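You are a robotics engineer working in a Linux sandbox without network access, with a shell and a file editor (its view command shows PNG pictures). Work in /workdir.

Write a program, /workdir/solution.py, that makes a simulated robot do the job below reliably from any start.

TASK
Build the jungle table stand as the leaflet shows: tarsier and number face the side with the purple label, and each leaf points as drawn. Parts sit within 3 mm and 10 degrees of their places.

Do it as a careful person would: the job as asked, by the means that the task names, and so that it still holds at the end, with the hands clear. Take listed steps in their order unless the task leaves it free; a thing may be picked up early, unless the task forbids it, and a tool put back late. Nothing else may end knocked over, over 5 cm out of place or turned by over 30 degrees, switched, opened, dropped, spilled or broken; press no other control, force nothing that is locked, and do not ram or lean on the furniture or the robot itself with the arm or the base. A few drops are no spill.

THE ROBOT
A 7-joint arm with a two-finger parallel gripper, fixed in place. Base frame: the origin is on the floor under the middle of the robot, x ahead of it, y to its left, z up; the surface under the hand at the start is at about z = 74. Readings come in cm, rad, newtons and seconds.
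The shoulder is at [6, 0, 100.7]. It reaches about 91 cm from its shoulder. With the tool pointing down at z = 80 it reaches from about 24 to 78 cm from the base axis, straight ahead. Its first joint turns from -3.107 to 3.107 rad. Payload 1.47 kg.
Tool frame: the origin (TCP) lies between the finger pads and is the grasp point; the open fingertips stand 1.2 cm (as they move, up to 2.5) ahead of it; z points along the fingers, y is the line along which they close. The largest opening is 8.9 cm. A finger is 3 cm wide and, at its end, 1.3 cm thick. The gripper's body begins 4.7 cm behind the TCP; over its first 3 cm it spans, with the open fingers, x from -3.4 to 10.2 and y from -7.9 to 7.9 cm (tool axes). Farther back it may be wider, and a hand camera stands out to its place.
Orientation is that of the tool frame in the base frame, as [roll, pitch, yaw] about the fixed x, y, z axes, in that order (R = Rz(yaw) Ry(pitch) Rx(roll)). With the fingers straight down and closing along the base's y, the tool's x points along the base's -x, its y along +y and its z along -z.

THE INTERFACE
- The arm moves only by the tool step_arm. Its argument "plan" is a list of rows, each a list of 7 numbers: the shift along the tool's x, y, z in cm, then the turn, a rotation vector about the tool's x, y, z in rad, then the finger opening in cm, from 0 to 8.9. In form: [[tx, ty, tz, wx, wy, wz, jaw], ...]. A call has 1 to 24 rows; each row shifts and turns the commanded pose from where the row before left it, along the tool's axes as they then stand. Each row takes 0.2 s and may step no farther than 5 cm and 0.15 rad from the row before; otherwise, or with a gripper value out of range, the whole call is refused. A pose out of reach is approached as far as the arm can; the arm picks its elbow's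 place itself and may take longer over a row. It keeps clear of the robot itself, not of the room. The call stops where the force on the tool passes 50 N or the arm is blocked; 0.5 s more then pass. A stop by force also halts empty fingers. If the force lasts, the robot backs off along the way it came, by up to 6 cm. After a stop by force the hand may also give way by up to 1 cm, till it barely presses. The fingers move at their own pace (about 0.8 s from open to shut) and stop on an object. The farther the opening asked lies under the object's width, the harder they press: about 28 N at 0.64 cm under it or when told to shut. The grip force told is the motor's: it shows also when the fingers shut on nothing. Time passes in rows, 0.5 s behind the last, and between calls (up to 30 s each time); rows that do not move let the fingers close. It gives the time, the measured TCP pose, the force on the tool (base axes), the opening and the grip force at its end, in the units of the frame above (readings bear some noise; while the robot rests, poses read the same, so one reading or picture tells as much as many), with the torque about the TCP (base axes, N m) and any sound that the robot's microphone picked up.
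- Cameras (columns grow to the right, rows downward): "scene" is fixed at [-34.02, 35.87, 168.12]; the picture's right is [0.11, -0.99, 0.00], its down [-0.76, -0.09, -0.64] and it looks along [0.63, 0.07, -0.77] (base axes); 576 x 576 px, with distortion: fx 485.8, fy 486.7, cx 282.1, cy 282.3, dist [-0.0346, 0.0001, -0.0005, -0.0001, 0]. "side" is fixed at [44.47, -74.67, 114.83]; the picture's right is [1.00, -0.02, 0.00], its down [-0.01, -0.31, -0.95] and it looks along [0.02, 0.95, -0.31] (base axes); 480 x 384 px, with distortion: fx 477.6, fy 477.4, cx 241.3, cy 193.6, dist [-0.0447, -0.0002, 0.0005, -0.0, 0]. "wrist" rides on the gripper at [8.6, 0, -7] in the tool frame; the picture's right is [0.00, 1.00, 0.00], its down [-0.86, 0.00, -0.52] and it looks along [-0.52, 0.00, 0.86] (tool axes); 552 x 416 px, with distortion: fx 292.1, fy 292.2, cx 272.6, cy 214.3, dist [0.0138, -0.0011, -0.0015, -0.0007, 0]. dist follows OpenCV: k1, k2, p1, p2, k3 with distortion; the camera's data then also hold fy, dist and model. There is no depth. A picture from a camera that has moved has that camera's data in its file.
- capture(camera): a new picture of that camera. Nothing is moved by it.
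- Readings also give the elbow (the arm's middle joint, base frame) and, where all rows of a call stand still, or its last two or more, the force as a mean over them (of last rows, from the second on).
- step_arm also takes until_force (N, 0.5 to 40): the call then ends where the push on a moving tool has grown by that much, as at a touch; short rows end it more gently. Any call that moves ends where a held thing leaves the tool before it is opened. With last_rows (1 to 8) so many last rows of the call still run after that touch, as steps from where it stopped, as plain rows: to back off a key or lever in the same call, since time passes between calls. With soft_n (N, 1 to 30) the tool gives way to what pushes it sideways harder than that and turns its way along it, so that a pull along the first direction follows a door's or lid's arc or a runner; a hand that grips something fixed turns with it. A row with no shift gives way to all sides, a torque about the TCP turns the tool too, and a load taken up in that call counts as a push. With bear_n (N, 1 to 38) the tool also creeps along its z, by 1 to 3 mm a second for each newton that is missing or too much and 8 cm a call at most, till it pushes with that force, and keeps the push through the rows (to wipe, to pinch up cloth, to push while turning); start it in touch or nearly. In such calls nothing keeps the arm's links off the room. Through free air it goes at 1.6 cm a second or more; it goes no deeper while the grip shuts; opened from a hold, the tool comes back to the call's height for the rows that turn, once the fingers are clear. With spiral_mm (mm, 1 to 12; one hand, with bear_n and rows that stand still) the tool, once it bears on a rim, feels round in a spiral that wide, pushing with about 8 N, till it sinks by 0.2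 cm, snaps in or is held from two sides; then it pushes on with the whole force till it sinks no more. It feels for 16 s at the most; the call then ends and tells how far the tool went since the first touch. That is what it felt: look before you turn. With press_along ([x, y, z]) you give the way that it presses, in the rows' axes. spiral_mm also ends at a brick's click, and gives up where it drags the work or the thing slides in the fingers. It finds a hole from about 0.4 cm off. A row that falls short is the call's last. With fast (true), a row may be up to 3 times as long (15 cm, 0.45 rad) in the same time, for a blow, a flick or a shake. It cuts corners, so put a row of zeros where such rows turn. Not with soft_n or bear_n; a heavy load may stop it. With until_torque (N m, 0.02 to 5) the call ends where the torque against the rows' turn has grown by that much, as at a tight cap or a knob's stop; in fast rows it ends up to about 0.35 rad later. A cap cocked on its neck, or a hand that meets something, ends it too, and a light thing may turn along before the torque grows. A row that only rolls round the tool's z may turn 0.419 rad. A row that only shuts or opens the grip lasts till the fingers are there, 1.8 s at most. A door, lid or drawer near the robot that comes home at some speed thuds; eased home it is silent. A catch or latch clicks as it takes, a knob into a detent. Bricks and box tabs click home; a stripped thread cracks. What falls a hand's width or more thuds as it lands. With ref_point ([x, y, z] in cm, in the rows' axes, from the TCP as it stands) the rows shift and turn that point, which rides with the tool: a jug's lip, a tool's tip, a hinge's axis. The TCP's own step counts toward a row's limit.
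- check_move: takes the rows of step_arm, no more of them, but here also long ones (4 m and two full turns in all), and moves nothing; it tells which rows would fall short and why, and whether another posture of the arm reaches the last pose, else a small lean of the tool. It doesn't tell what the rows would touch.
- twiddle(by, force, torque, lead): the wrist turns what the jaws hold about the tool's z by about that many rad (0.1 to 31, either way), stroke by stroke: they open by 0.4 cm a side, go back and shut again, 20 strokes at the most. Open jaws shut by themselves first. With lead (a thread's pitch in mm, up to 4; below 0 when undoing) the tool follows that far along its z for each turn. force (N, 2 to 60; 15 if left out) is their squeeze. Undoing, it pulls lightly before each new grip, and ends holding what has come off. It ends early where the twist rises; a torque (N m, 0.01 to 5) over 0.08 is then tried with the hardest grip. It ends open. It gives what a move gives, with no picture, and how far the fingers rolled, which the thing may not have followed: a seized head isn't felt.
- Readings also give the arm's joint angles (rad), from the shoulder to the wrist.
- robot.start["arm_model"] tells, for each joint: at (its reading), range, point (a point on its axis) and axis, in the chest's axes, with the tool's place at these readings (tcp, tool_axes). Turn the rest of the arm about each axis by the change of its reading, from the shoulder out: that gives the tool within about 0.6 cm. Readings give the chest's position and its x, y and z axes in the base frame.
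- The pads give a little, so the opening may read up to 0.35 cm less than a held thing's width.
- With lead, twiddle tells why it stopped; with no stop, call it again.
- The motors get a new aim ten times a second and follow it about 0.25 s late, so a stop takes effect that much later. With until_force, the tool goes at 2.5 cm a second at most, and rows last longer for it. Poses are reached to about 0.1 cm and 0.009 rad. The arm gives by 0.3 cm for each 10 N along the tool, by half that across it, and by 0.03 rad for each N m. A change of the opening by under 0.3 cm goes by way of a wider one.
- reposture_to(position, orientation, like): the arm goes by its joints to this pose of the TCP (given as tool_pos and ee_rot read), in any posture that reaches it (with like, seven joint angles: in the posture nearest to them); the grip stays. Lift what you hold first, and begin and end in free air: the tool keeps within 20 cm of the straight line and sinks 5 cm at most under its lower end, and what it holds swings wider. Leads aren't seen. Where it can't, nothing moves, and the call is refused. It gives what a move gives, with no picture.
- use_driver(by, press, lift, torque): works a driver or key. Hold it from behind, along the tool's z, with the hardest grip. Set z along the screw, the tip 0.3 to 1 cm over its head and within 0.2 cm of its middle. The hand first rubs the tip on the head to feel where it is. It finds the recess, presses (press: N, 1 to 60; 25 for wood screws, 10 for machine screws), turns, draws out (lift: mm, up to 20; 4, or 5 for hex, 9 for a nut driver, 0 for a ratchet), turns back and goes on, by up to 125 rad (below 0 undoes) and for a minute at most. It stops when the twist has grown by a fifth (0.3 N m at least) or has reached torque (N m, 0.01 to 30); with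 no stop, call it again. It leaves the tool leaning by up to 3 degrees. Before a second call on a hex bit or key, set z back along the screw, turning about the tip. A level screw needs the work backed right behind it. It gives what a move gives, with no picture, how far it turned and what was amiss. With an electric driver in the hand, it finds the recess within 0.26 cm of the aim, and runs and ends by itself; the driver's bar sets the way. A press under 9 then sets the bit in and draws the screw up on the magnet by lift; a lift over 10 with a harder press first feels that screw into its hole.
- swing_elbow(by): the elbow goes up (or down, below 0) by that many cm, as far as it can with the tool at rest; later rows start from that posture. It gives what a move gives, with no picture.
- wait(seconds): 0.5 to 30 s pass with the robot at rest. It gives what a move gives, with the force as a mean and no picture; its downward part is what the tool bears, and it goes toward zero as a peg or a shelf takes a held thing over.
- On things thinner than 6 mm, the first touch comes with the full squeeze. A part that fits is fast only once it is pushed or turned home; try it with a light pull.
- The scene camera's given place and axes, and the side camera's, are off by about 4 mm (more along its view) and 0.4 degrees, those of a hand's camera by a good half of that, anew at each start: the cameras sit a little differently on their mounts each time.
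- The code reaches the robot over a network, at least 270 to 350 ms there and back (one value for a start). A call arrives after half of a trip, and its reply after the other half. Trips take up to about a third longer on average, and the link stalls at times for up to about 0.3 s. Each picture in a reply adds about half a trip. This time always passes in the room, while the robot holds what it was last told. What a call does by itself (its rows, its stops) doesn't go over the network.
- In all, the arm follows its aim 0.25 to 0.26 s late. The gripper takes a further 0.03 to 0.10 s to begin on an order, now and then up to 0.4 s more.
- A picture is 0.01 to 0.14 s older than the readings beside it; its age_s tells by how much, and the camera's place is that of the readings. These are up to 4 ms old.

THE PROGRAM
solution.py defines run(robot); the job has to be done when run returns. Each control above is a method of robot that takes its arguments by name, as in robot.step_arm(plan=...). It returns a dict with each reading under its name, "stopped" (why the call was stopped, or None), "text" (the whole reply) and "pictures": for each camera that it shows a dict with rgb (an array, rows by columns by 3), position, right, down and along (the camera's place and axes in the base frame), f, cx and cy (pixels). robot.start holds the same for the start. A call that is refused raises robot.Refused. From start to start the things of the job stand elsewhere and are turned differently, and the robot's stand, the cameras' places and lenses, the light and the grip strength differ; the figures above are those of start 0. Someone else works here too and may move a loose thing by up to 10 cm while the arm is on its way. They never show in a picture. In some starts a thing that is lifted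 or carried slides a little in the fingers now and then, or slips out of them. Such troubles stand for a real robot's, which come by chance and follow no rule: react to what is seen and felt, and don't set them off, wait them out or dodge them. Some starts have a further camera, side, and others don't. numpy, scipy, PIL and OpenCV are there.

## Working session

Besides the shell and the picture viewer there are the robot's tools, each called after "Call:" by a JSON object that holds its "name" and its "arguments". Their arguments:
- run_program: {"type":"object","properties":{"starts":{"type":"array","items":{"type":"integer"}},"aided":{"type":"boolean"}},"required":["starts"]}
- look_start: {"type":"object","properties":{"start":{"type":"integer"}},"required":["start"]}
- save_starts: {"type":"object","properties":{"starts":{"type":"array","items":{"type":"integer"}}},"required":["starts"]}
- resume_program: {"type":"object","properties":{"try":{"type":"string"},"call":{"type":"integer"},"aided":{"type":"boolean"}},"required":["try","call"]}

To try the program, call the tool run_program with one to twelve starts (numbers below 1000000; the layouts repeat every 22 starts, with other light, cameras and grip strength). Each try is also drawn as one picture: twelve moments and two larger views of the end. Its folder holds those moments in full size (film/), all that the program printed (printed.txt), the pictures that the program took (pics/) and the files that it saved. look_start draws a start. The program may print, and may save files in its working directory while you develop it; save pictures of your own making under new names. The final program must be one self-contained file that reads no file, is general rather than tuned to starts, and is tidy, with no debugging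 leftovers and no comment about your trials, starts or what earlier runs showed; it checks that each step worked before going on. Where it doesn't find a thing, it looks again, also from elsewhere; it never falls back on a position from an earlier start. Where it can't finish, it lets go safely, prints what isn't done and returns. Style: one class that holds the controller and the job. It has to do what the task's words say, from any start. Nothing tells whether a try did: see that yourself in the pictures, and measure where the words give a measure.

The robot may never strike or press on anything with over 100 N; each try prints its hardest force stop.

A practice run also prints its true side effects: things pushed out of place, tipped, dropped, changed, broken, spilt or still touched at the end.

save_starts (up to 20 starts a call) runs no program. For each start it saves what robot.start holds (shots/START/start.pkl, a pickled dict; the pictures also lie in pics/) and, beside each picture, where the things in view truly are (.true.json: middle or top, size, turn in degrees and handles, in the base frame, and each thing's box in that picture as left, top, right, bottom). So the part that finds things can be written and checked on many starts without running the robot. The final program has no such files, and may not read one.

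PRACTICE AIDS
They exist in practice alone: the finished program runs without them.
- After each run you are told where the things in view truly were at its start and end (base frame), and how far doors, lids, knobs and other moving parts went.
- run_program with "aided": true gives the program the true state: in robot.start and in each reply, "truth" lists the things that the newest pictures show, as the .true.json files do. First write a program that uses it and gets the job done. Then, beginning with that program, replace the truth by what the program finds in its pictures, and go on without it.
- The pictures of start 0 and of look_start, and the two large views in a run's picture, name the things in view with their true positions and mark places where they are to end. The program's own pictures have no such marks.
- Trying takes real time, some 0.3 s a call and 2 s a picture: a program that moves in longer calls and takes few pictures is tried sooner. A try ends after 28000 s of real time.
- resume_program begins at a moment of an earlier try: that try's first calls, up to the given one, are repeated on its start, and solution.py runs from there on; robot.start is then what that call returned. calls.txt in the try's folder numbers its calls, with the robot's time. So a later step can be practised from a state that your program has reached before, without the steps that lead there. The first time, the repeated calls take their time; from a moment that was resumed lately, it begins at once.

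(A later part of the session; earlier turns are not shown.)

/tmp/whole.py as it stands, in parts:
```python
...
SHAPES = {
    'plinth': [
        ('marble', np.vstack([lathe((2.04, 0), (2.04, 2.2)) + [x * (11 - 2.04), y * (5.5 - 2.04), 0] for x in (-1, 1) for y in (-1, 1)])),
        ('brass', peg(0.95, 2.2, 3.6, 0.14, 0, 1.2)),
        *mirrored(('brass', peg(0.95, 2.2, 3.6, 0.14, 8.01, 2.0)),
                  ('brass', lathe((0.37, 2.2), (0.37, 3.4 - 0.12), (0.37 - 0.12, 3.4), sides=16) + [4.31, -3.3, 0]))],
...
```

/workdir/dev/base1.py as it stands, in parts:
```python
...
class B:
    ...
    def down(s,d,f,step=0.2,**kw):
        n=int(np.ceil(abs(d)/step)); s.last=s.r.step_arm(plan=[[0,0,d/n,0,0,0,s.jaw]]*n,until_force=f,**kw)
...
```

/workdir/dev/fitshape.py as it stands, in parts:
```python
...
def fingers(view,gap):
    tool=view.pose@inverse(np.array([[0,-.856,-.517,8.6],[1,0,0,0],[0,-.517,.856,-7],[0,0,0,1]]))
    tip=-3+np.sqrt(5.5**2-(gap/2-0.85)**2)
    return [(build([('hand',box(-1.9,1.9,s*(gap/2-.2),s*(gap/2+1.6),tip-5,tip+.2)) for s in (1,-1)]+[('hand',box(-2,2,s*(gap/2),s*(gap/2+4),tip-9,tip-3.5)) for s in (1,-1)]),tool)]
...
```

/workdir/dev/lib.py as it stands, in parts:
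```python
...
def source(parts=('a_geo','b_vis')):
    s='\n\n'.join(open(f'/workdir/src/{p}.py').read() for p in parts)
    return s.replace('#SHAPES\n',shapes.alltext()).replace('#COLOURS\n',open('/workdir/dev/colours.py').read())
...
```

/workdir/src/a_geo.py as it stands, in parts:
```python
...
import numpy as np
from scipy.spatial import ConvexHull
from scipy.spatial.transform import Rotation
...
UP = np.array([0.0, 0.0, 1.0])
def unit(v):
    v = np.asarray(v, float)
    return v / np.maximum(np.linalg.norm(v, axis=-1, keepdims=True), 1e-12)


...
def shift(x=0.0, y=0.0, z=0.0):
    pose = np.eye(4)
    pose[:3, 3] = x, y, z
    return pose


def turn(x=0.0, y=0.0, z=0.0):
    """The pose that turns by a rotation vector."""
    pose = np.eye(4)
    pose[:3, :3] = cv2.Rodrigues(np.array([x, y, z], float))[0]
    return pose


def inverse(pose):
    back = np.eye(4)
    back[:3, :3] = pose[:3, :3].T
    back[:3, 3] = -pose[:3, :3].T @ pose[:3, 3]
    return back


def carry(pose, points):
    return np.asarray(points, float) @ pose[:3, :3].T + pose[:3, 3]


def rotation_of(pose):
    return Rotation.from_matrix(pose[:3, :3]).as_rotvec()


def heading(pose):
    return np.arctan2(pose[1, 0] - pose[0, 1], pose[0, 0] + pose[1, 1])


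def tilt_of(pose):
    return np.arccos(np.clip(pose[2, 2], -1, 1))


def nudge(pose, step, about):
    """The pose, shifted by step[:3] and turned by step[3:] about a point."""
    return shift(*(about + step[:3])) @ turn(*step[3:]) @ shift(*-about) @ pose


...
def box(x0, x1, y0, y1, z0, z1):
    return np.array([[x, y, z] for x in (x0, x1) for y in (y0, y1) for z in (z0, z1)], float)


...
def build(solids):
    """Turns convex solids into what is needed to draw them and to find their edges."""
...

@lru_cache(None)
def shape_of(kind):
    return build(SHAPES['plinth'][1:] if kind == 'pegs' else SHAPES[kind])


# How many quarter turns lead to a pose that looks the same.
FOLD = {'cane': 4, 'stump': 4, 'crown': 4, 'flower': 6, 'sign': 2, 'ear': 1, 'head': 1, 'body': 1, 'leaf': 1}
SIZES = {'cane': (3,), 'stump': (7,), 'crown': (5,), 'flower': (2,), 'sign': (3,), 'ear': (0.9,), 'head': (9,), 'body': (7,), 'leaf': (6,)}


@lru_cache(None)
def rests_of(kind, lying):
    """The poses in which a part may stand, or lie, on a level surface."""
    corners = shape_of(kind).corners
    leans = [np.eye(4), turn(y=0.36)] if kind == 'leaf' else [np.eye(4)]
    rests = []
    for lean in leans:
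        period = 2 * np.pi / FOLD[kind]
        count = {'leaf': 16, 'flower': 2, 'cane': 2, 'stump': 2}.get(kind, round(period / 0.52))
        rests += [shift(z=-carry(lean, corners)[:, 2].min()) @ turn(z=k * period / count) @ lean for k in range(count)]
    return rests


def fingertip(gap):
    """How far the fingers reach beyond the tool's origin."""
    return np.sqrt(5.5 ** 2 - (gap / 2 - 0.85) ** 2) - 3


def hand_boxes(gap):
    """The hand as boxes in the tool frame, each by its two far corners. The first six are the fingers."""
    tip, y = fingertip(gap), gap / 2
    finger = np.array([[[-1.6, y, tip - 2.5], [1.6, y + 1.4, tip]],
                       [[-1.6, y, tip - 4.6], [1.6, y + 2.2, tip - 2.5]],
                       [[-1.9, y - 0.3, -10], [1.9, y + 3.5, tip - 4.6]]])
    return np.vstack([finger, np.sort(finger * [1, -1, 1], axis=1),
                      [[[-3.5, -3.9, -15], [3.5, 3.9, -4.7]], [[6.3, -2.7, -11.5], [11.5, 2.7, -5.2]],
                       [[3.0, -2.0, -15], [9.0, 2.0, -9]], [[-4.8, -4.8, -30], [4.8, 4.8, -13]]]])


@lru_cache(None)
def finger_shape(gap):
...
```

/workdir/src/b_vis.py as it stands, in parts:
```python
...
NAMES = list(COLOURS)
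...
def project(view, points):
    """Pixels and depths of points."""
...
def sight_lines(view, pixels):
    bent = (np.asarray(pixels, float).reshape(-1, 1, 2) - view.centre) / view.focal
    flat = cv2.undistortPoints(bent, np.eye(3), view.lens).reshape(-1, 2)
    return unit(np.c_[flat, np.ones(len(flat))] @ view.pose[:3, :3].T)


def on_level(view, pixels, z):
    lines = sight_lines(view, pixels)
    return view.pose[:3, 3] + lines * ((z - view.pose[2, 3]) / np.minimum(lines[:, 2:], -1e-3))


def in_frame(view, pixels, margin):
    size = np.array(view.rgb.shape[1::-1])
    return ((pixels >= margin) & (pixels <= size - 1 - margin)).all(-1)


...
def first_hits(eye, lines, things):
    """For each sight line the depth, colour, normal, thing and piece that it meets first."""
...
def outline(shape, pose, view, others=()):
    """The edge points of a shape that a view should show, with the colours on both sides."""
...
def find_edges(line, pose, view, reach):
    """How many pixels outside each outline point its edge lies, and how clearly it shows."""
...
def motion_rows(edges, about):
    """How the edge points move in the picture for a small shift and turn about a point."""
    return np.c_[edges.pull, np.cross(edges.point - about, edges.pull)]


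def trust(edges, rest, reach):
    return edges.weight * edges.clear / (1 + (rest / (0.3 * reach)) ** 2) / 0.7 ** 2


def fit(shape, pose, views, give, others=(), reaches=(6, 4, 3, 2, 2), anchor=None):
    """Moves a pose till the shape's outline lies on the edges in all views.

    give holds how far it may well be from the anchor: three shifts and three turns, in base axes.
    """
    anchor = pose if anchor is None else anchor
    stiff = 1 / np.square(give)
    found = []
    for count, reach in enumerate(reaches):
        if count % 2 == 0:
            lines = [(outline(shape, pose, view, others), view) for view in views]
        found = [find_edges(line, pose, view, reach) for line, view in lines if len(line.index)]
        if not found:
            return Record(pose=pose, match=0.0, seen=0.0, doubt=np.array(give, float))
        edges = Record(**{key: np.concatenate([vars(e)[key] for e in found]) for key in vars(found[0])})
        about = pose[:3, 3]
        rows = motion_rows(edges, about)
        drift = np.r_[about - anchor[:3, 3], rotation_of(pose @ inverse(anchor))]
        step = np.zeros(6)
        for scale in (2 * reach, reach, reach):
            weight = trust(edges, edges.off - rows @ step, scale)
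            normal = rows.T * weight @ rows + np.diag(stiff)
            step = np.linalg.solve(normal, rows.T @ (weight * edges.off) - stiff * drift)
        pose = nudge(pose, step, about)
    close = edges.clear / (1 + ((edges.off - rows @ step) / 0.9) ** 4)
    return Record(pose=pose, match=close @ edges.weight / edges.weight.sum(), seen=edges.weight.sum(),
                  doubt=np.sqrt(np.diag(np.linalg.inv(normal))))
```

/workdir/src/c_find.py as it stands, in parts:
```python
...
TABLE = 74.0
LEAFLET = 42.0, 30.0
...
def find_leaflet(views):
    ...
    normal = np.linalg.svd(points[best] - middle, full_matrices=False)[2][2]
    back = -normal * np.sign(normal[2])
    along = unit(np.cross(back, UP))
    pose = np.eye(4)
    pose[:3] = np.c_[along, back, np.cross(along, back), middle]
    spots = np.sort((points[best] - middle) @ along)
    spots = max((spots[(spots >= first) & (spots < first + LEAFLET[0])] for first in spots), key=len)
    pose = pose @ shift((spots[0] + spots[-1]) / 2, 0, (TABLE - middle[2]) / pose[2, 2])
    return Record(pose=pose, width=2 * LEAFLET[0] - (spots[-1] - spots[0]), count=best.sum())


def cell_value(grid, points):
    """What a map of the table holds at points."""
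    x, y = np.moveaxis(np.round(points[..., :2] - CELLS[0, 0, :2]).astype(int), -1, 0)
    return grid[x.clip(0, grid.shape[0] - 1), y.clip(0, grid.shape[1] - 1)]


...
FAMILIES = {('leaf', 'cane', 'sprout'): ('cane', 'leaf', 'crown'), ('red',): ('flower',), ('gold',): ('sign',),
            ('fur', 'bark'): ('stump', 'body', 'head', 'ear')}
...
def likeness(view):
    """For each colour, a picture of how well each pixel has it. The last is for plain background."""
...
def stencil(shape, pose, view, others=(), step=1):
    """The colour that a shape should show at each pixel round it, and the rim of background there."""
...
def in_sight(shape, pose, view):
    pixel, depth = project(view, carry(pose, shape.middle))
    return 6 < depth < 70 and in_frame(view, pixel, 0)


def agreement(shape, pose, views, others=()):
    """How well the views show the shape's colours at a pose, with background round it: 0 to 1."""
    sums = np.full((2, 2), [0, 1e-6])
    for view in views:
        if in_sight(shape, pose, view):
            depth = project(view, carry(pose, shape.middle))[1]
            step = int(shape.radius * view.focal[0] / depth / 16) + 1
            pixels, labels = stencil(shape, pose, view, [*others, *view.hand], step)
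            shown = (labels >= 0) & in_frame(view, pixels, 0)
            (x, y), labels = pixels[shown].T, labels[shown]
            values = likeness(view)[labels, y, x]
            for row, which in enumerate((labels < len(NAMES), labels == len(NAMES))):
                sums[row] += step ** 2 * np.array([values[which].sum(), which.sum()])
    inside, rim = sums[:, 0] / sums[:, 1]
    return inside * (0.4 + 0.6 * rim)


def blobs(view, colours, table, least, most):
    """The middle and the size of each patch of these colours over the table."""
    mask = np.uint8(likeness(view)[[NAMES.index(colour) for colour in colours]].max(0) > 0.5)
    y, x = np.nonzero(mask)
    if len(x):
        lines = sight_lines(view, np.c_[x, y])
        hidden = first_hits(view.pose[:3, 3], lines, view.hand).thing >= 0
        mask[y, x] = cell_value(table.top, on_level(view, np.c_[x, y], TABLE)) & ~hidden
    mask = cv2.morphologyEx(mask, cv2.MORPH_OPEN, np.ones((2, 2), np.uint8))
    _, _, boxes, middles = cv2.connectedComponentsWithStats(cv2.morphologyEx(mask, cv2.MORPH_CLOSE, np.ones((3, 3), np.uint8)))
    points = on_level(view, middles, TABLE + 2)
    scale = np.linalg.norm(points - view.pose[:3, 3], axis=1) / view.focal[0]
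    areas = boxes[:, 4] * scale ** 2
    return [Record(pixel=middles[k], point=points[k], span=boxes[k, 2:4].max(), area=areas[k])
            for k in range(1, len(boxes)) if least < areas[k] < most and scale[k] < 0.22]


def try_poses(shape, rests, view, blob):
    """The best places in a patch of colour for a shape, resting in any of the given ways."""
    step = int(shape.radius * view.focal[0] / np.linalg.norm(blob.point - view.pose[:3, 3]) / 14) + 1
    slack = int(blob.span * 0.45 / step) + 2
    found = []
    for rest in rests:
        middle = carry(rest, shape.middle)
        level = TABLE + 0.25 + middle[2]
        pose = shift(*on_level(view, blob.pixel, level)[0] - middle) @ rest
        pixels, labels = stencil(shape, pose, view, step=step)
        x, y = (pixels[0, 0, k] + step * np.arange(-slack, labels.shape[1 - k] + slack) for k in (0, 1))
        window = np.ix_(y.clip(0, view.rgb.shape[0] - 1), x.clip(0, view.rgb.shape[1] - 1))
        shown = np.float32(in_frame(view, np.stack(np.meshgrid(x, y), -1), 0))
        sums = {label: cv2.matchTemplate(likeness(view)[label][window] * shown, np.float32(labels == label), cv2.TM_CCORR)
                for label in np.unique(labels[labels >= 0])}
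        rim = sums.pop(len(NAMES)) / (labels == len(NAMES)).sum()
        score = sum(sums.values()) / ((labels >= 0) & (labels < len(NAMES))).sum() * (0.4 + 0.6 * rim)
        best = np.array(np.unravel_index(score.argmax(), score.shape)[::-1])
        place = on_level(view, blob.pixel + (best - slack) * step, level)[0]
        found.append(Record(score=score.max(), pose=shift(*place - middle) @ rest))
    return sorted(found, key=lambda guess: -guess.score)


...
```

View /workdir/v/a.jpg

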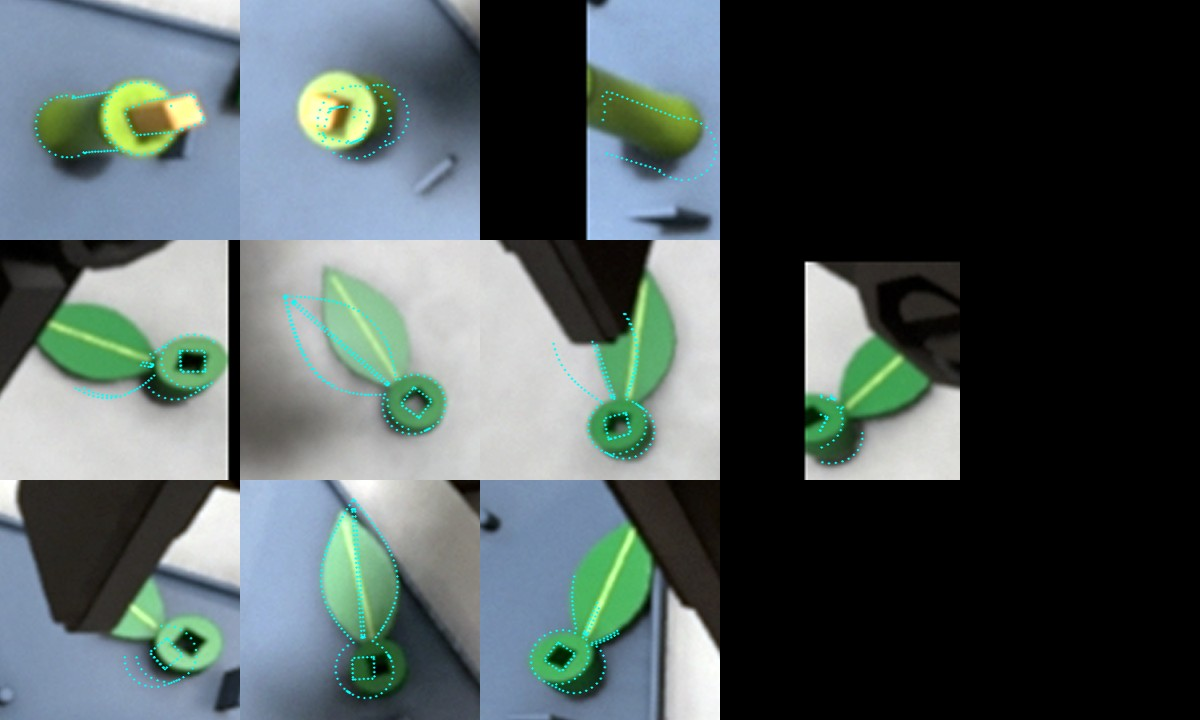

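```bash
cd /workdir; python3 - <<'E'
p='/workdir/src/a_geo.py'; s=open(p).read()
s=s[:s.index('@lru_cache(None)\ndef shape_of')]
s=s.replace("import ConvexHull","import ConvexHull, cKDTree")
s=s.replace('''def nudge(''','''def angle_between(one, two):
    return np.linalg.norm(rotation_of(inverse(one) @ two))


def raised(pose, by):
    return shift(z=by) @ pose


def nudge(''')
s+='''@lru_cache(None)
def shape_of(kind):
    return build(SHAPES['plinth'][1:] if kind == 'pegs' else SHAPES[kind])


@lru_cache(None)
def skin_of(kind):
    """Points all over the surface of a part."""
    spacing = 0.8 if kind == 'plinth' else 0.4
    points = []
    for _, solid in SHAPES[kind]:
        for a, b, c in solid[ConvexHull(solid).simplices]:
            count = int(max(np.linalg.norm([b - a, c - a, c - b], axis=1)) / spacing) + 1
            i, j = np.triu_indices(count + 1)
            points.append(a + np.outer(i, b - a) / count + np.outer(j - i, c - a) / count)
    points = np.vstack(points)
    points = points[np.argsort(-np.linalg.norm(points - shape_of(kind).middle, axis=1))]
    return points[np.unique(np.round(points / spacing), axis=0, return_index=True)[1]]


# How many times in a full turn each part looks the same.
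FOLD = {'cane': 4, 'stump': 4, 'crown': 4, 'flower': 6, 'sign': 2, 'ear': 1, 'head': 1, 'body': 1, 'leaf': 1}


def spins(count, fold=1):
    return [turn(z=2 * np.pi * k / count / fold) for k in range(count)]


def grounded(kind, pose, level):
    return raised(pose, level - carry(pose, shape_of(kind).corners)[:, 2].min())


@lru_cache(None)
def leans_of(kind, lying):
    """The ways in which a part may stand, and if asked also lie, on a level surface."""
    downs = [-UP, turn(y=-0.36)[:3, :3] @ -UP] if kind == 'leaf' else [-UP]
    if lying:
        solids = [points for _, points in SHAPES[kind]]
        centre = np.average([points.mean(0) for points in solids], 0, [ConvexHull(p).volume for p in solids])
        planes = ConvexHull(np.vstack(solids)).equations
        height = -(planes[:, :3] @ centre + planes[:, 3])
        overhang = ((centre + planes[:, :3] * height[:, None]) @ planes[:, :3].T + planes[:, 3]).max(1)
        for k in np.argsort(height):
            twins = np.array([carry(spin, planes[k, :3]) for spin in spins(FOLD[kind])])
            if overhang[k] < 0.03 and (twins @ np.transpose(downs)).max() < 0.88:
                downs.append(planes[k, :3])
    return [turn(*unit(np.cross(down, -UP) + [1e-9, 0, 0]) * np.arccos(np.clip(-down[2], -1, 1))) for down in downs]


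@lru_cache(None)
def rests_of(kind, lying):
    """All those ways, turned to every side, on the level z = 0."""
    upright = spins({'leaf': 18, 'flower': 1, 'cane': 1, 'stump': 1}.get(kind, 12 // FOLD[kind]), FOLD[kind])
    return [grounded(kind, spin @ lean, 0) for lean in leans_of(kind, lying)
            for spin in (upright if tilt_of(lean) < 0.4 else spins(14))]
'''
open(p,'w').write(s)

p='/workdir/src/b_vis.py'; s=open(p).read()
s=s.replace("""        found = [find_edges(line, pose, view, reach) for line, view in lines if len(line.index)]
        if not found:
            return Record(pose=pose, match=0.0, seen=0.0, doubt=np.array(give, float))
""","""        found = [find_edges(line, pose, view, reach) for line, view in lines if len(line.index)]
        if not found:
            return Record(pose=pose, match=0.0, seen=0.0, doubt=np.array(give, float))
""").replace("    found = []\n    for count, reach","    for count, reach")
s+='''

def fit_mount(shape, pose, views):
    """How the camera really sits on the hand, from views of one level thing from many sides."""
    stiff = 1 / np.square([3, 3, 1, 0.3, 0.3, 0.4, 0.005, 0.005, 0.005])
    given = [view.pose for view in views]
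    mount = np.zeros(6)
    for reach in (8, 6, 4, 3, 2, 2):
        normal, pull = np.diag(stiff), -stiff * np.r_[0, 0, 0, mount]
        for view in views:
            line = outline(shape, pose, view)
            if len(line.index):
                edges = find_edges(line, pose, view, reach)
                own = -motion_rows(edges, view.pose[:3, 3]).reshape(-1, 3) @ view.pose[:3, :3]
                rows = np.c_[motion_rows(edges, pose[:3, 3])[:, [0, 1, 5]], own.reshape(-1, 6)]
                weight = trust(edges, edges.off, 1.5 * reach)
                normal, pull = normal + rows.T * weight @ rows, pull + rows.T @ (weight * edges.off)
        step = np.linalg.solve(normal, pull)
        pose, mount = shift(*step[:2]) @ pose @ turn(z=step[2]), mount + step[3:]
        for view, place in zip(views, given):
            view.pose = place @ shift(*mount[:3]) @ turn(*mount[3:])
    return shift(*mount[:3]) @ turn(*mount[3:]), pose
'''
open(p,'w').write(s)

p='/workdir/src/c_find.py'; s=open(p).read()
a=s.index('def agreement('); 
s=s[:a]+'''def agreement(shape, pose, views, others=()):
    """How well the views show the shape's colours with background round it (0 to 1), and how much of it."""
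    sums = np.full((2, 2), [0, 1e-6])
    area = 0.0
    for view in views:
        if in_sight(shape, pose, view):
            scale = project(view, carry(pose, shape.middle))[1] / view.focal[0]
            step = int(shape.radius / scale / 20) + 1
            pixels, labels = stencil(shape, pose, view, [*others, *view.hand], step)
            shown = (labels >= 0) & in_frame(view, pixels, 0)
            (x, y), labels = pixels[shown].T, labels[shown]
            values = likeness(view)[labels, y, x]
            for row, which in enumerate((labels < len(NAMES), labels == len(NAMES))):
                sums[row] += step ** 2 * np.array([values[which].sum(), which.sum()])
            area = max(area, (labels < len(NAMES)).sum() * (step * scale) ** 2)
    inside, rim = sums[:, 0] / sums[:, 1]
    return Record(inside=inside, score=inside * (0.4 + 0.6 * rim), area=area)


def blobs(view, colours, table, least, most, known=()):
    """The patches of these colours over the table that no known thing explains."""
    mask = np.uint8(likeness(view)[[NAMES.index(colour) for colour in colours]].max(0) > 0.45)
    for shape, pose in known:
        for piece in shape.pieces if project(view, carry(pose, shape.corners))[1].min() > 2 else []:
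            if piece.colour != 'marble':
                hull = cv2.convexHull(np.int32(project(view, carry(pose, piece.corners))[0]))
                cv2.polylines(cv2.fillConvexPoly(mask, hull, 0), [hull], True, 0, 5)
    y, x = np.nonzero(mask)
    if len(x):
        hidden = first_hits(view.pose[:3, 3], sight_lines(view, np.c_[x, y]), view.hand).thing >= 0
        mask[y, x] = cell_value(table.top, on_level(view, np.c_[x, y], TABLE)) & ~hidden
    mask = cv2.morphologyEx(mask, cv2.MORPH_CLOSE, np.ones((3, 3), np.uint8))
    _, _, boxes, middles = cv2.connectedComponentsWithStats(mask)
    points = on_level(view, middles[1:], TABLE + 2) if len(boxes) > 1 else np.zeros((0, 3))
    scales = np.linalg.norm(points - view.pose[:3, 3], axis=1) / view.focal[0]
    return [Record(pixel=pixel, point=point, scale=scale, span=sizes[2:4].max(), area=sizes[4] * scale ** 2)
            for pixel, point, scale, sizes in zip(middles[1:], points, scales, boxes[1:])
            if least < sizes[4] * scale ** 2 < most and scale < 0.22]


def try_poses(kind, rests, view, blob, floor):
    """The best places in a patch of colour for a part, resting in each of the given ways."""
    shape = shape_of(kind)
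    step = int(shape.radius / blob.scale / 14) + 1
    slack = int(blob.span * 0.45 / step) + 2
    found = []
    for rest in rests:
        middle = carry(rest, shape.middle)
        level = floor + middle[2]
        pose = shift(*on_level(view, blob.pixel, level)[0] - middle) @ rest
        pixels, labels = stencil(shape, pose, view, step=step)
        x, y = (pixels[0, 0, k] + step * np.arange(-slack, labels.shape[1 - k] + slack) for k in (0, 1))
        window = np.ix_(y.clip(0, view.rgb.shape[0] - 1), x.clip(0, view.rgb.shape[1] - 1))
        shown = np.float32(in_frame(view, np.stack(np.meshgrid(x, y), -1), 0))
        sums = {label: cv2.matchTemplate(likeness(view)[label][window] * shown, np.float32(labels == label), cv2.TM_CCORR)
                for label in np.unique(labels[labels >= 0])}
        rim = sums.pop(len(NAMES)) / (labels == len(NAMES)).sum()
        score = sum(sums.values()) / ((labels >= 0) & (labels < len(NAMES))).sum() * (0.4 + 0.6 * rim)
        best = np.array(np.unravel_index(score.argmax(), score.shape)[::-1])
        place = on_level(view, blob.pixel + (best - slack) * step, level)[0]
        found.append(Record(kind=kind, score=score.max(), pose=shift(*place - middle) @ rest))
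    return found


def find_plinth(views, table):
    """The plinth's pose, from the pattern of its five brass pegs."""
    shape = shape_of('plinth')
    pegs = np.array([piece.middle[:2] for piece in shape.pieces[1:]]) @ [1, 1j]
    guesses = []
    for view in views:
        spots = [blob.pixel for blob in blobs(view, ('brass', 'gold'), table, 0.1, 3.5)]
        spots = on_level(view, spots, TABLE + 3.1)[:, :2] @ [1, 1j] if spots else []
        for (a, b), (i, j) in product(permutations(spots, 2), combinations(range(5), 2)):
            if abs(abs(b - a) - abs(pegs[j] - pegs[i])) < 0.5 and abs(b - a) > 7:
                spin = np.exp(1j * np.angle((b - a) / (pegs[j] - pegs[i])))
                origin = (a + b - spin * (pegs[i] + pegs[j])) / 2
                gaps = np.abs((origin + spin * pegs)[:, None] - spots).min(1)
                guesses.append((np.exp(-(gaps / 0.7) ** 2).sum(),
                                shift(origin.real, origin.imag, TABLE) @ turn(z=np.angle(spin))))
    tried = []
    for votes, pose in sorted(guesses, key=lambda guess: -guess[0]):
        if votes > 2.3 and len(tried) < 5 and all(np.abs(pose - other.start).max() > 0.8 for other in tried):
            near = [view for view in views if in_sight(shape, pose, view)]
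            result = fit(shape, pose, near, [0.5, 0.5, 0.3, 0.005, 0.005, 0.05])
            tried.append(Record(start=pose, pose=result.pose,
                                score=result.match * agreement(shape_of('pegs'), result.pose, near).score))
    best = max(tried, key=lambda guess: guess.score, default=None)
    return best.pose if best and best.score > 0.08 else None


def refine(kind, pose, views, others=()):
    """Fits a loose part to the views, and scores it by its colours and its edges."""
    shape = shape_of(kind)
    near = [view for view in views if in_sight(shape, pose, view)]
    lean = 0.2 if kind == 'leaf' or tilt_of(pose) > 0.05 else 0.03
    result = fit(shape, pose, near, [0.7, 0.7, 0.3, lean, lean, 0.3], others, reaches=(8, 6, 4, 3, 2, 2))
    seen = agreement(shape, result.pose, near, others)
    return Record(kind=kind, pose=result.pose, area=seen.area,
                  score=seen.score * min(1, 0.3 + result.match) * min(1, seen.area / 1.5))


def middle_of(thing):
    return carry(thing.pose, shape_of(thing.kind).middle)


def apart(one, two):
    return np.linalg.norm((middle_of(one) - middle_of(two))[:2])


def solids_of(things):
    return [(shape_of(thing.kind), thing.pose) for thing in things]


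def find_parts(views, table, kinds, known, lying):
    """What may be parts of these kinds beside the known things: the best first, and no two in one place."""
    sure, unsure = [], []
    for view, (colours, family) in product(views, FAMILIES.items()):
        for blob in blobs(view, colours, table, 0.9, 60, solids_of(known + sure)) if set(family) & set(kinds) else []:
            spot = on_level(view, blob.pixel, TABLE + 3.5)[0]
            on_plinth = any(thing.kind == 'plinth' and (np.abs(carry(inverse(thing.pose), spot)[:2]) < [11, 5.5]).all()
                            for thing in known)
            floors = [TABLE + 0.25, TABLE + 2.2] if lying and on_plinth else [TABLE + 0.25]
            guesses = [guess for kind, floor in product(family, floors)
                       if kind in kinds and blob.area > 0.45 * shape_of(kind).radius ** 2 * (kind != 'leaf')
                       for guess in try_poses(kind, rests_of(kind, lying), view, blob, floor) if guess.score > 0.35]
            guesses = sorted(guesses, key=lambda guess: -guess.score)[:8 if lying else 3]
            tried = [refine(guess.kind, guess.pose, views, solids_of(known + sure)) for guess in guesses]
            if tried:
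                best = max(tried, key=lambda guess: guess.score)
                (sure if best.score > 0.62 else unsure).append(best)
    found = []
    for guess in sorted(sure + unsure, key=lambda guess: -guess.score):
        if (guess.score > 0.3 and cell_value(table.top, middle_of(guess))
                and all(apart(guess, other) > 2 for other in known + found if other.kind != 'plinth')):
            found.append(guess)
    return found
'''
s=s.replace('''    return Record(pose=pose, width=2 * LEAFLET[0] - (spots[-1] - spots[0]), count=best.sum())''',
'''    half = max(LEAFLET[0] - 1.5 - (spots[-1] - spots[0]) / 2, LEAFLET[0] / 2)
    x, z = np.meshgrid(np.linspace(-half, half, 30), np.linspace(0, LEAFLET[1], 20))
    return Record(pose=pose, half=half, skin=carry(pose, np.c_[x.ravel(), np.full(x.size, -0.5), z.ravel()]))''')
open(p,'w').write(s)
E
git init -q 2>/dev/null; rm src/d_job.py
cat > src/d_plan.py <<'E'
# ---------------------------------------------------------------- room for the hand and the arm

SHOULDER = np.array([6.0, 0.0, 100.7])
UPPER_ARM, FOREARM, STRETCH = 29.8, 35.1, 63.9
WIDE = 8.9
FINGERS_DOWN = turn(x=np.pi)
CAMERA = shift(8.6, 0, -7) @ turn(y=-0.5435) @ turn(z=np.pi / 2)


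def fingertip(gap):
    """How far the fingers reach beyond the tool's origin."""
    return np.sqrt(5.5 ** 2 - (gap / 2 - 0.85) ** 2) - 3


@lru_cache(None)
def hand_boxes(gap):
    """The hand as boxes in the tool frame, each by two far corners. The first six are the fingers."""
    tip, y = fingertip(gap), gap / 2
    finger = np.array([[[-1.55, y, tip - 2.5], [1.55, y + 1.35, tip]],
                       [[-1.55, y, tip - 4.6], [1.55, y + 2.0, tip - 2.5]],
                       [[-1.9, y - 0.3, -10], [1.9, y + 3.5, tip - 4.6]]])
    return np.vstack([finger, np.sort(finger * [1, -1, 1], axis=1),
                      [[[-3.5, -3.9, -15], [3.5, 3.9, -4.7]], [[6.3, -2.7, -11.5], [11.5, 2.7, -5.2]],
                       [[3.0, -2.0, -15], [9.0, 2.0, -9]], [[-4.8, -4.8, -30], [4.8, 4.8, -13]]]])


@lru_cache(None)
def finger_shape(gap):
    return build([('hand', box(*corners.T.ravel())) for corners in hand_boxes(gap)[:6]])


def lowest(tools, boxes):
    """How low each box of the hand comes at these tool poses."""
    slopes = tools[..., None, None, 2, :3]
    return (boxes * slopes).min(-2).sum(-1) + tools[..., None, 2, 3]


def bearing(point):
    return np.arctan2(point[1] - SHOULDER[1], point[0] - SHOULDER[0])


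def to_polar(pose):
    """A tool pose as bearing, distance, height, two leans and its roll from the bearing."""
    way = bearing(pose[:3, 3])
    local = turn(z=-way) @ pose
    lean = unit(np.cross(-UP, local[:3, 2])) * np.arccos(np.clip(-local[2, 2], -1, 1))
    roll = heading(turn(*-lean) @ local @ FINGERS_DOWN)
    return np.array([way, np.linalg.norm((pose[:3, 3] - SHOULDER)[:2]), pose[2, 3], *lean[:2], roll])


def from_polar(way, distance, height, lean_x, lean_y, roll):
    return (shift(*SHOULDER[:2], height) @ turn(z=way) @ shift(distance)
            @ turn(lean_x, lean_y) @ turn(z=roll) @ FINGERS_DOWN)


def arm_for(tools):
    """Where elbow and wrist are, from the shoulder, with the elbow up; and whether the arm can stand so."""
    def dot(a, b):
        return (a * b).sum(-1, keepdims=True)

    side, axis, place = tools[..., :3, 0], tools[..., :3, 2], tools[..., :3, 3] - SHOULDER
    back = place - 24.7 * axis
    sideways = unit(np.cross(UP, back))
    out = level = unit(np.cross(axis, sideways))
    for _ in range(2):
        wrist = back - 7.6 * out
        span = np.sqrt(dot(wrist, wrist))
        ahead = ((UPPER_ARM ** 2 - FOREARM ** 2 + span ** 2) / (2 * span)).clip(-UPPER_ARM, UPPER_ARM)
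        elbow = unit(wrist) * ahead + unit(np.cross(wrist, sideways)) * np.sqrt(UPPER_ARM ** 2 - ahead ** 2)
        across = unit(wrist - elbow) - axis * dot(unit(wrist - elbow), axis)
        out = unit(across + level * (0.4 - dot(across, level)).clip(0))
    roll = np.arccos(np.minimum(dot(side, out), dot(side, level)).clip(-1, 1))[..., 0]
    nearest = np.min([np.linalg.norm(point[..., :2], axis=-1) for point in (place - 3 * side, place + 11 * side, back)], 0)
    span = span[..., 0]
    return Record(elbow=elbow, wrist=wrist, back=back, span=span, roll=roll,
                  can=(span > 19) & (span < STRETCH) & (roll < 2.8) & (nearest > 15))


def within_reach(pose):
    """The pose, drawn in toward the shoulder if the arm would not reach it."""
    wrist = arm_for(pose).wrist
    excess = np.linalg.norm(wrist[:2]) - np.sqrt(max((STRETCH + 0.2) ** 2 - wrist[2] ** 2, 0))
    return shift(*-unit(wrist[:2]) * max(excess, 0)) @ pose


def arc(start, goal, pace):
    """Poses on an arc round the shoulder, along which the wrist never rolls through its stop."""
    here = to_polar(start)
    change = to_polar(goal) - here
    length = np.linalg.norm([change[0] * (here[1] + max(change[1], 0)), change[1], change[2]])
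    angle = abs(change[0] + change[5]) + np.linalg.norm(change[3:5]) + abs(change[0]) / 2
    count = int(max(length / pace, angle / 0.14)) + 1
    return [within_reach(from_polar(*here + change * (k + 1) / count)) for k in range(count)]


def clearance(tool, boxes, cloud):
    """How near the hand or the forearm comes to any of the points."""
    local = carry(inverse(tool), cloud)
    local = local[(np.abs(local - [1, 0, -10]) < [15, 12, 24]).all(1)]
    outside = np.maximum(boxes[:, :1] - local, local - boxes[:, 1:]).clip(0)
    least = np.sqrt((outside ** 2).sum(2).min(initial=16))
    arm = arm_for(tool)
    high = cloud[cloud[:, 2] > SHOULDER[2] + min(arm.wrist[2], arm.back[2]) - 11] - SHOULDER
    for start, end in ((arm.elbow, arm.wrist), (arm.wrist, arm.back)):
        share = ((high - start) @ (end - start) / np.sum((end - start) ** 2)).clip(0, 1)
        least = min(least, np.linalg.norm(high - start - np.outer(share, end - start), axis=1).min(initial=20) - 7.5)
    return least


# ---------------------------------------------------------------- grips

def hold(height, width, depth, axes, cost=0.0, span=0.0):
    """A place to grip: its height on the part's axis, its width, how far past it the tips should go,
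    the headings of the closing line in degrees, and how far it spreads to both sides."""
    return Record(height=height, width=width, depth=depth, axes=np.radians(axes), cost=cost, span=span)


SQUARE, ROUND, FACES, SIDES = range(0, 360, 90), range(0, 360, 30), (90, 270), (0, 180)
HOLDS = {
    'cane': [hold(6.5, 1.0, 1.15, SQUARE), hold(3.0, 2.4, 0.9, ROUND, 3)],
    'stump': [hold(3.15, 1.0, 0.65, SQUARE), hold(1.4, 4.4, 0.9, ROUND, 2.5)],
    'body': [hold(4.95, 1.0, 0.65, SQUARE), hold(2.0, 4.3, 0.9, SIDES, 2.5)],
    'head': [hold(4.55, 0.6, 0.42, FACES, 0, 1.3), hold(2.2, 5.7, 1.0, SIDES, 1.5), hold(2.2, 4.8, 1.0, FACES, 3)],
    'ear': [hold(1.5, 1.25, 0.7, FACES), hold(1.3, 2.06, 0.7, SIDES, 3)],
    'flower': [hold(2.1, 2.8, 0.9, range(30, 360, 60))],
    'leaf': [hold(0.65, 2.7, 0.5, FACES), hold(0.65, 2.7, 0.5, (70, 110, 250, 290), 1)],
    'sign': [hold(5.6, 0.8, 1.0, FACES), hold(5.3, 4.8, 0.8, SIDES, 3), hold(1.5, 2.7, 0.8, ROUND, 3)],
    'crown': [hold(5.2, 3.45, 1.0, range(45, 360, 90)), hold(1.5, 2.7, 0.8, ROUND, 1)],
}


def grip_set(rows):
    """Grips as arrays, from rows of (the tool's pose on the part, width, cost)."""
    poses, widths, costs = (np.array(column) for column in zip(*rows))
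    return Record(pose=poses, width=widths, cost=costs, boxes=np.array([hand_boxes(opening(w)) for w in widths]))


def opening(width):
    return round(min(width + 1.2, WIDE), 1)


@lru_cache(None)
def grips_of(kind):
    """All the ways to hold a part in which the fingers touch it only where they should."""
    rows = []
    for place in HOLDS[kind]:
        for axis, pitch in product(place.axes, np.radians(range(-170, 181, 10))):
            frame = shift(z=place.height) @ turn(z=axis + np.pi / 2) @ FINGERS_DOWN @ turn(y=pitch)
            x, y, z = carry(inverse(frame), skin_of(kind)).T
            for aside in (0.0,) if place.span else (0.0, -0.55, 0.55, -1.1, 1.1):
                in_the_way = (np.abs(y) > place.width / 2 + 0.08) & (np.abs(x - aside) < 1.7)
                deepest = min(place.depth, z[in_the_way].min(initial=9) - 0.12, z.min() + 6.5)
                for depth in np.arange(deepest, 0.2 + place.span * abs(np.sin(pitch)), -0.25):
                    cost = place.cost + 0.6 * abs(aside) + 2 * (1 - depth / place.depth) + 1.5 * abs(pitch)
                    rows.append((frame @ shift(aside, 0, depth - fingertip(place.width)), place.width, cost))
    return grip_set(rows)


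def judge(grips, pose, floor, cloud):
    """What each grip costs on a part at this pose: a quick share for all, and a slow one on demand."""
    tools = pose @ grips.pose
    arm, above = arm_for(tools), arm_for(raised(tools, 4))
    low = lowest(tools, grips.boxes) - floor
    tips, rest = low[:, [0, 3]].min(1), low[:, [2, 5, 6, 7, 8, 9]].min(1)
    lean = np.arccos(np.clip(-tools[:, 2, 2], -1, 1))
    can = arm.can & above.can & (tips > 0.1) & (rest > 1.6) & (lean < 1.35)
    cost = (lean ** 2 + 0.8 * (1 - tips).clip(0) + 0.15 * (above.span - 60).clip(0) + 0.1 * arm.roll
            + 1.5 * (arm.roll - 2.4).clip(0) + 12 * tools[:, 2, 1] ** 2 * (tilt_of(pose) > 0.5))
    near = cloud[np.linalg.norm((cloud - pose[:3, 3])[:, :2], axis=1) < 45]

    @lru_cache(None)
    def crowding(k):
        least = 4.0
        for lift in (0, 2, 4.5, 8, 13):
            least = min(least, clearance(within_reach(raised(tools[k], lift)), grips.boxes[k], near))
            if least < 0.25:
                return np.inf
        return 1.5 * max(1.6 - least, 0) ** 2

    return Record(pose=pose, cost=np.where(can, cost, np.inf), crowding=crowding)


def best_grip(grips, source, goals, limit=np.inf):
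    """The cheapest grip that suits both the place where a part is and one of the places to go to."""
    costs = np.array([grips.cost + source.cost + goal.cost for goal in goals])
    best = None
    for g, k in zip(*np.unravel_index(np.argsort(costs, axis=None)[:2500], costs.shape)):
        if costs[g, k] >= limit:
            break
        cost = costs[g, k] + source.crowding(k)
        if cost < limit and cost + goals[g].crowding(k) < limit:
            limit = cost + goals[g].crowding(k)
            best = Record(pose=grips.pose[k], width=grips.width[k], cost=limit, goal=goals[g].pose)
    return best
E
cd dev; cat > t12.py <<'E'
from lib import *
for k in HOLDS:
    t=time.time(); g=grips_of(k); i=g.cost.argmin()
    print(k,len(skin_of(k)),len(g.cost),round(time.time()-t,1),g.pose[i][:3,3].round(2),g.cost[i].round(2),[round(np.degrees(tilt_of(l))) for l in leans_of(k,True)],len(rests_of(k,True)))
print(len(skin_of('plinth')))
E
python3 t12.py
```

```text
cane 469 2600 0.2 [-0.    0.    7.84] 0.0 [0, 90, 90, 180] 43
stump 526 3384 0.2 [-0.    0.    4.99] 0.0 [0, 96, 96, 140, 136, 180] 71
body 672 1292 0.2 [-0.    0.    6.79] 0.0 [0, 104, 104, 82, 122, 122, 126, 92, 92, 143, 180] 152
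head 741 1442 0.2 [-0.  -0.   6.6] 0.0 [0, 63, 85, 47, 69, 104, 43, 43, 41, 41, 66, 66, 152, 84, 84, 96, 96, 152, 130, 130] 278
ear 162 1440 0.1 [-0.  -0.   3.3] 0.0 [0, 90, 90, 99, 99, 130, 130] 96
flower 215 3240 0.2 [-0.   -0.    3.67] 0.0 [0, 180, 79] 29
leaf 377 1300 0.1 [-0.   -0.    2.63] 0.0 [0, 21, 170, 90, 90, 90] 92
sign 562 6166 0.2 [-0.   -0.    7.08] 0.0 [0, 101, 92, 78, 175] 62
crown 535 4464 0.3 [-0.    1.28  2.58] 2.31 [0, 84, 79, 180, 148] 59
1032
```

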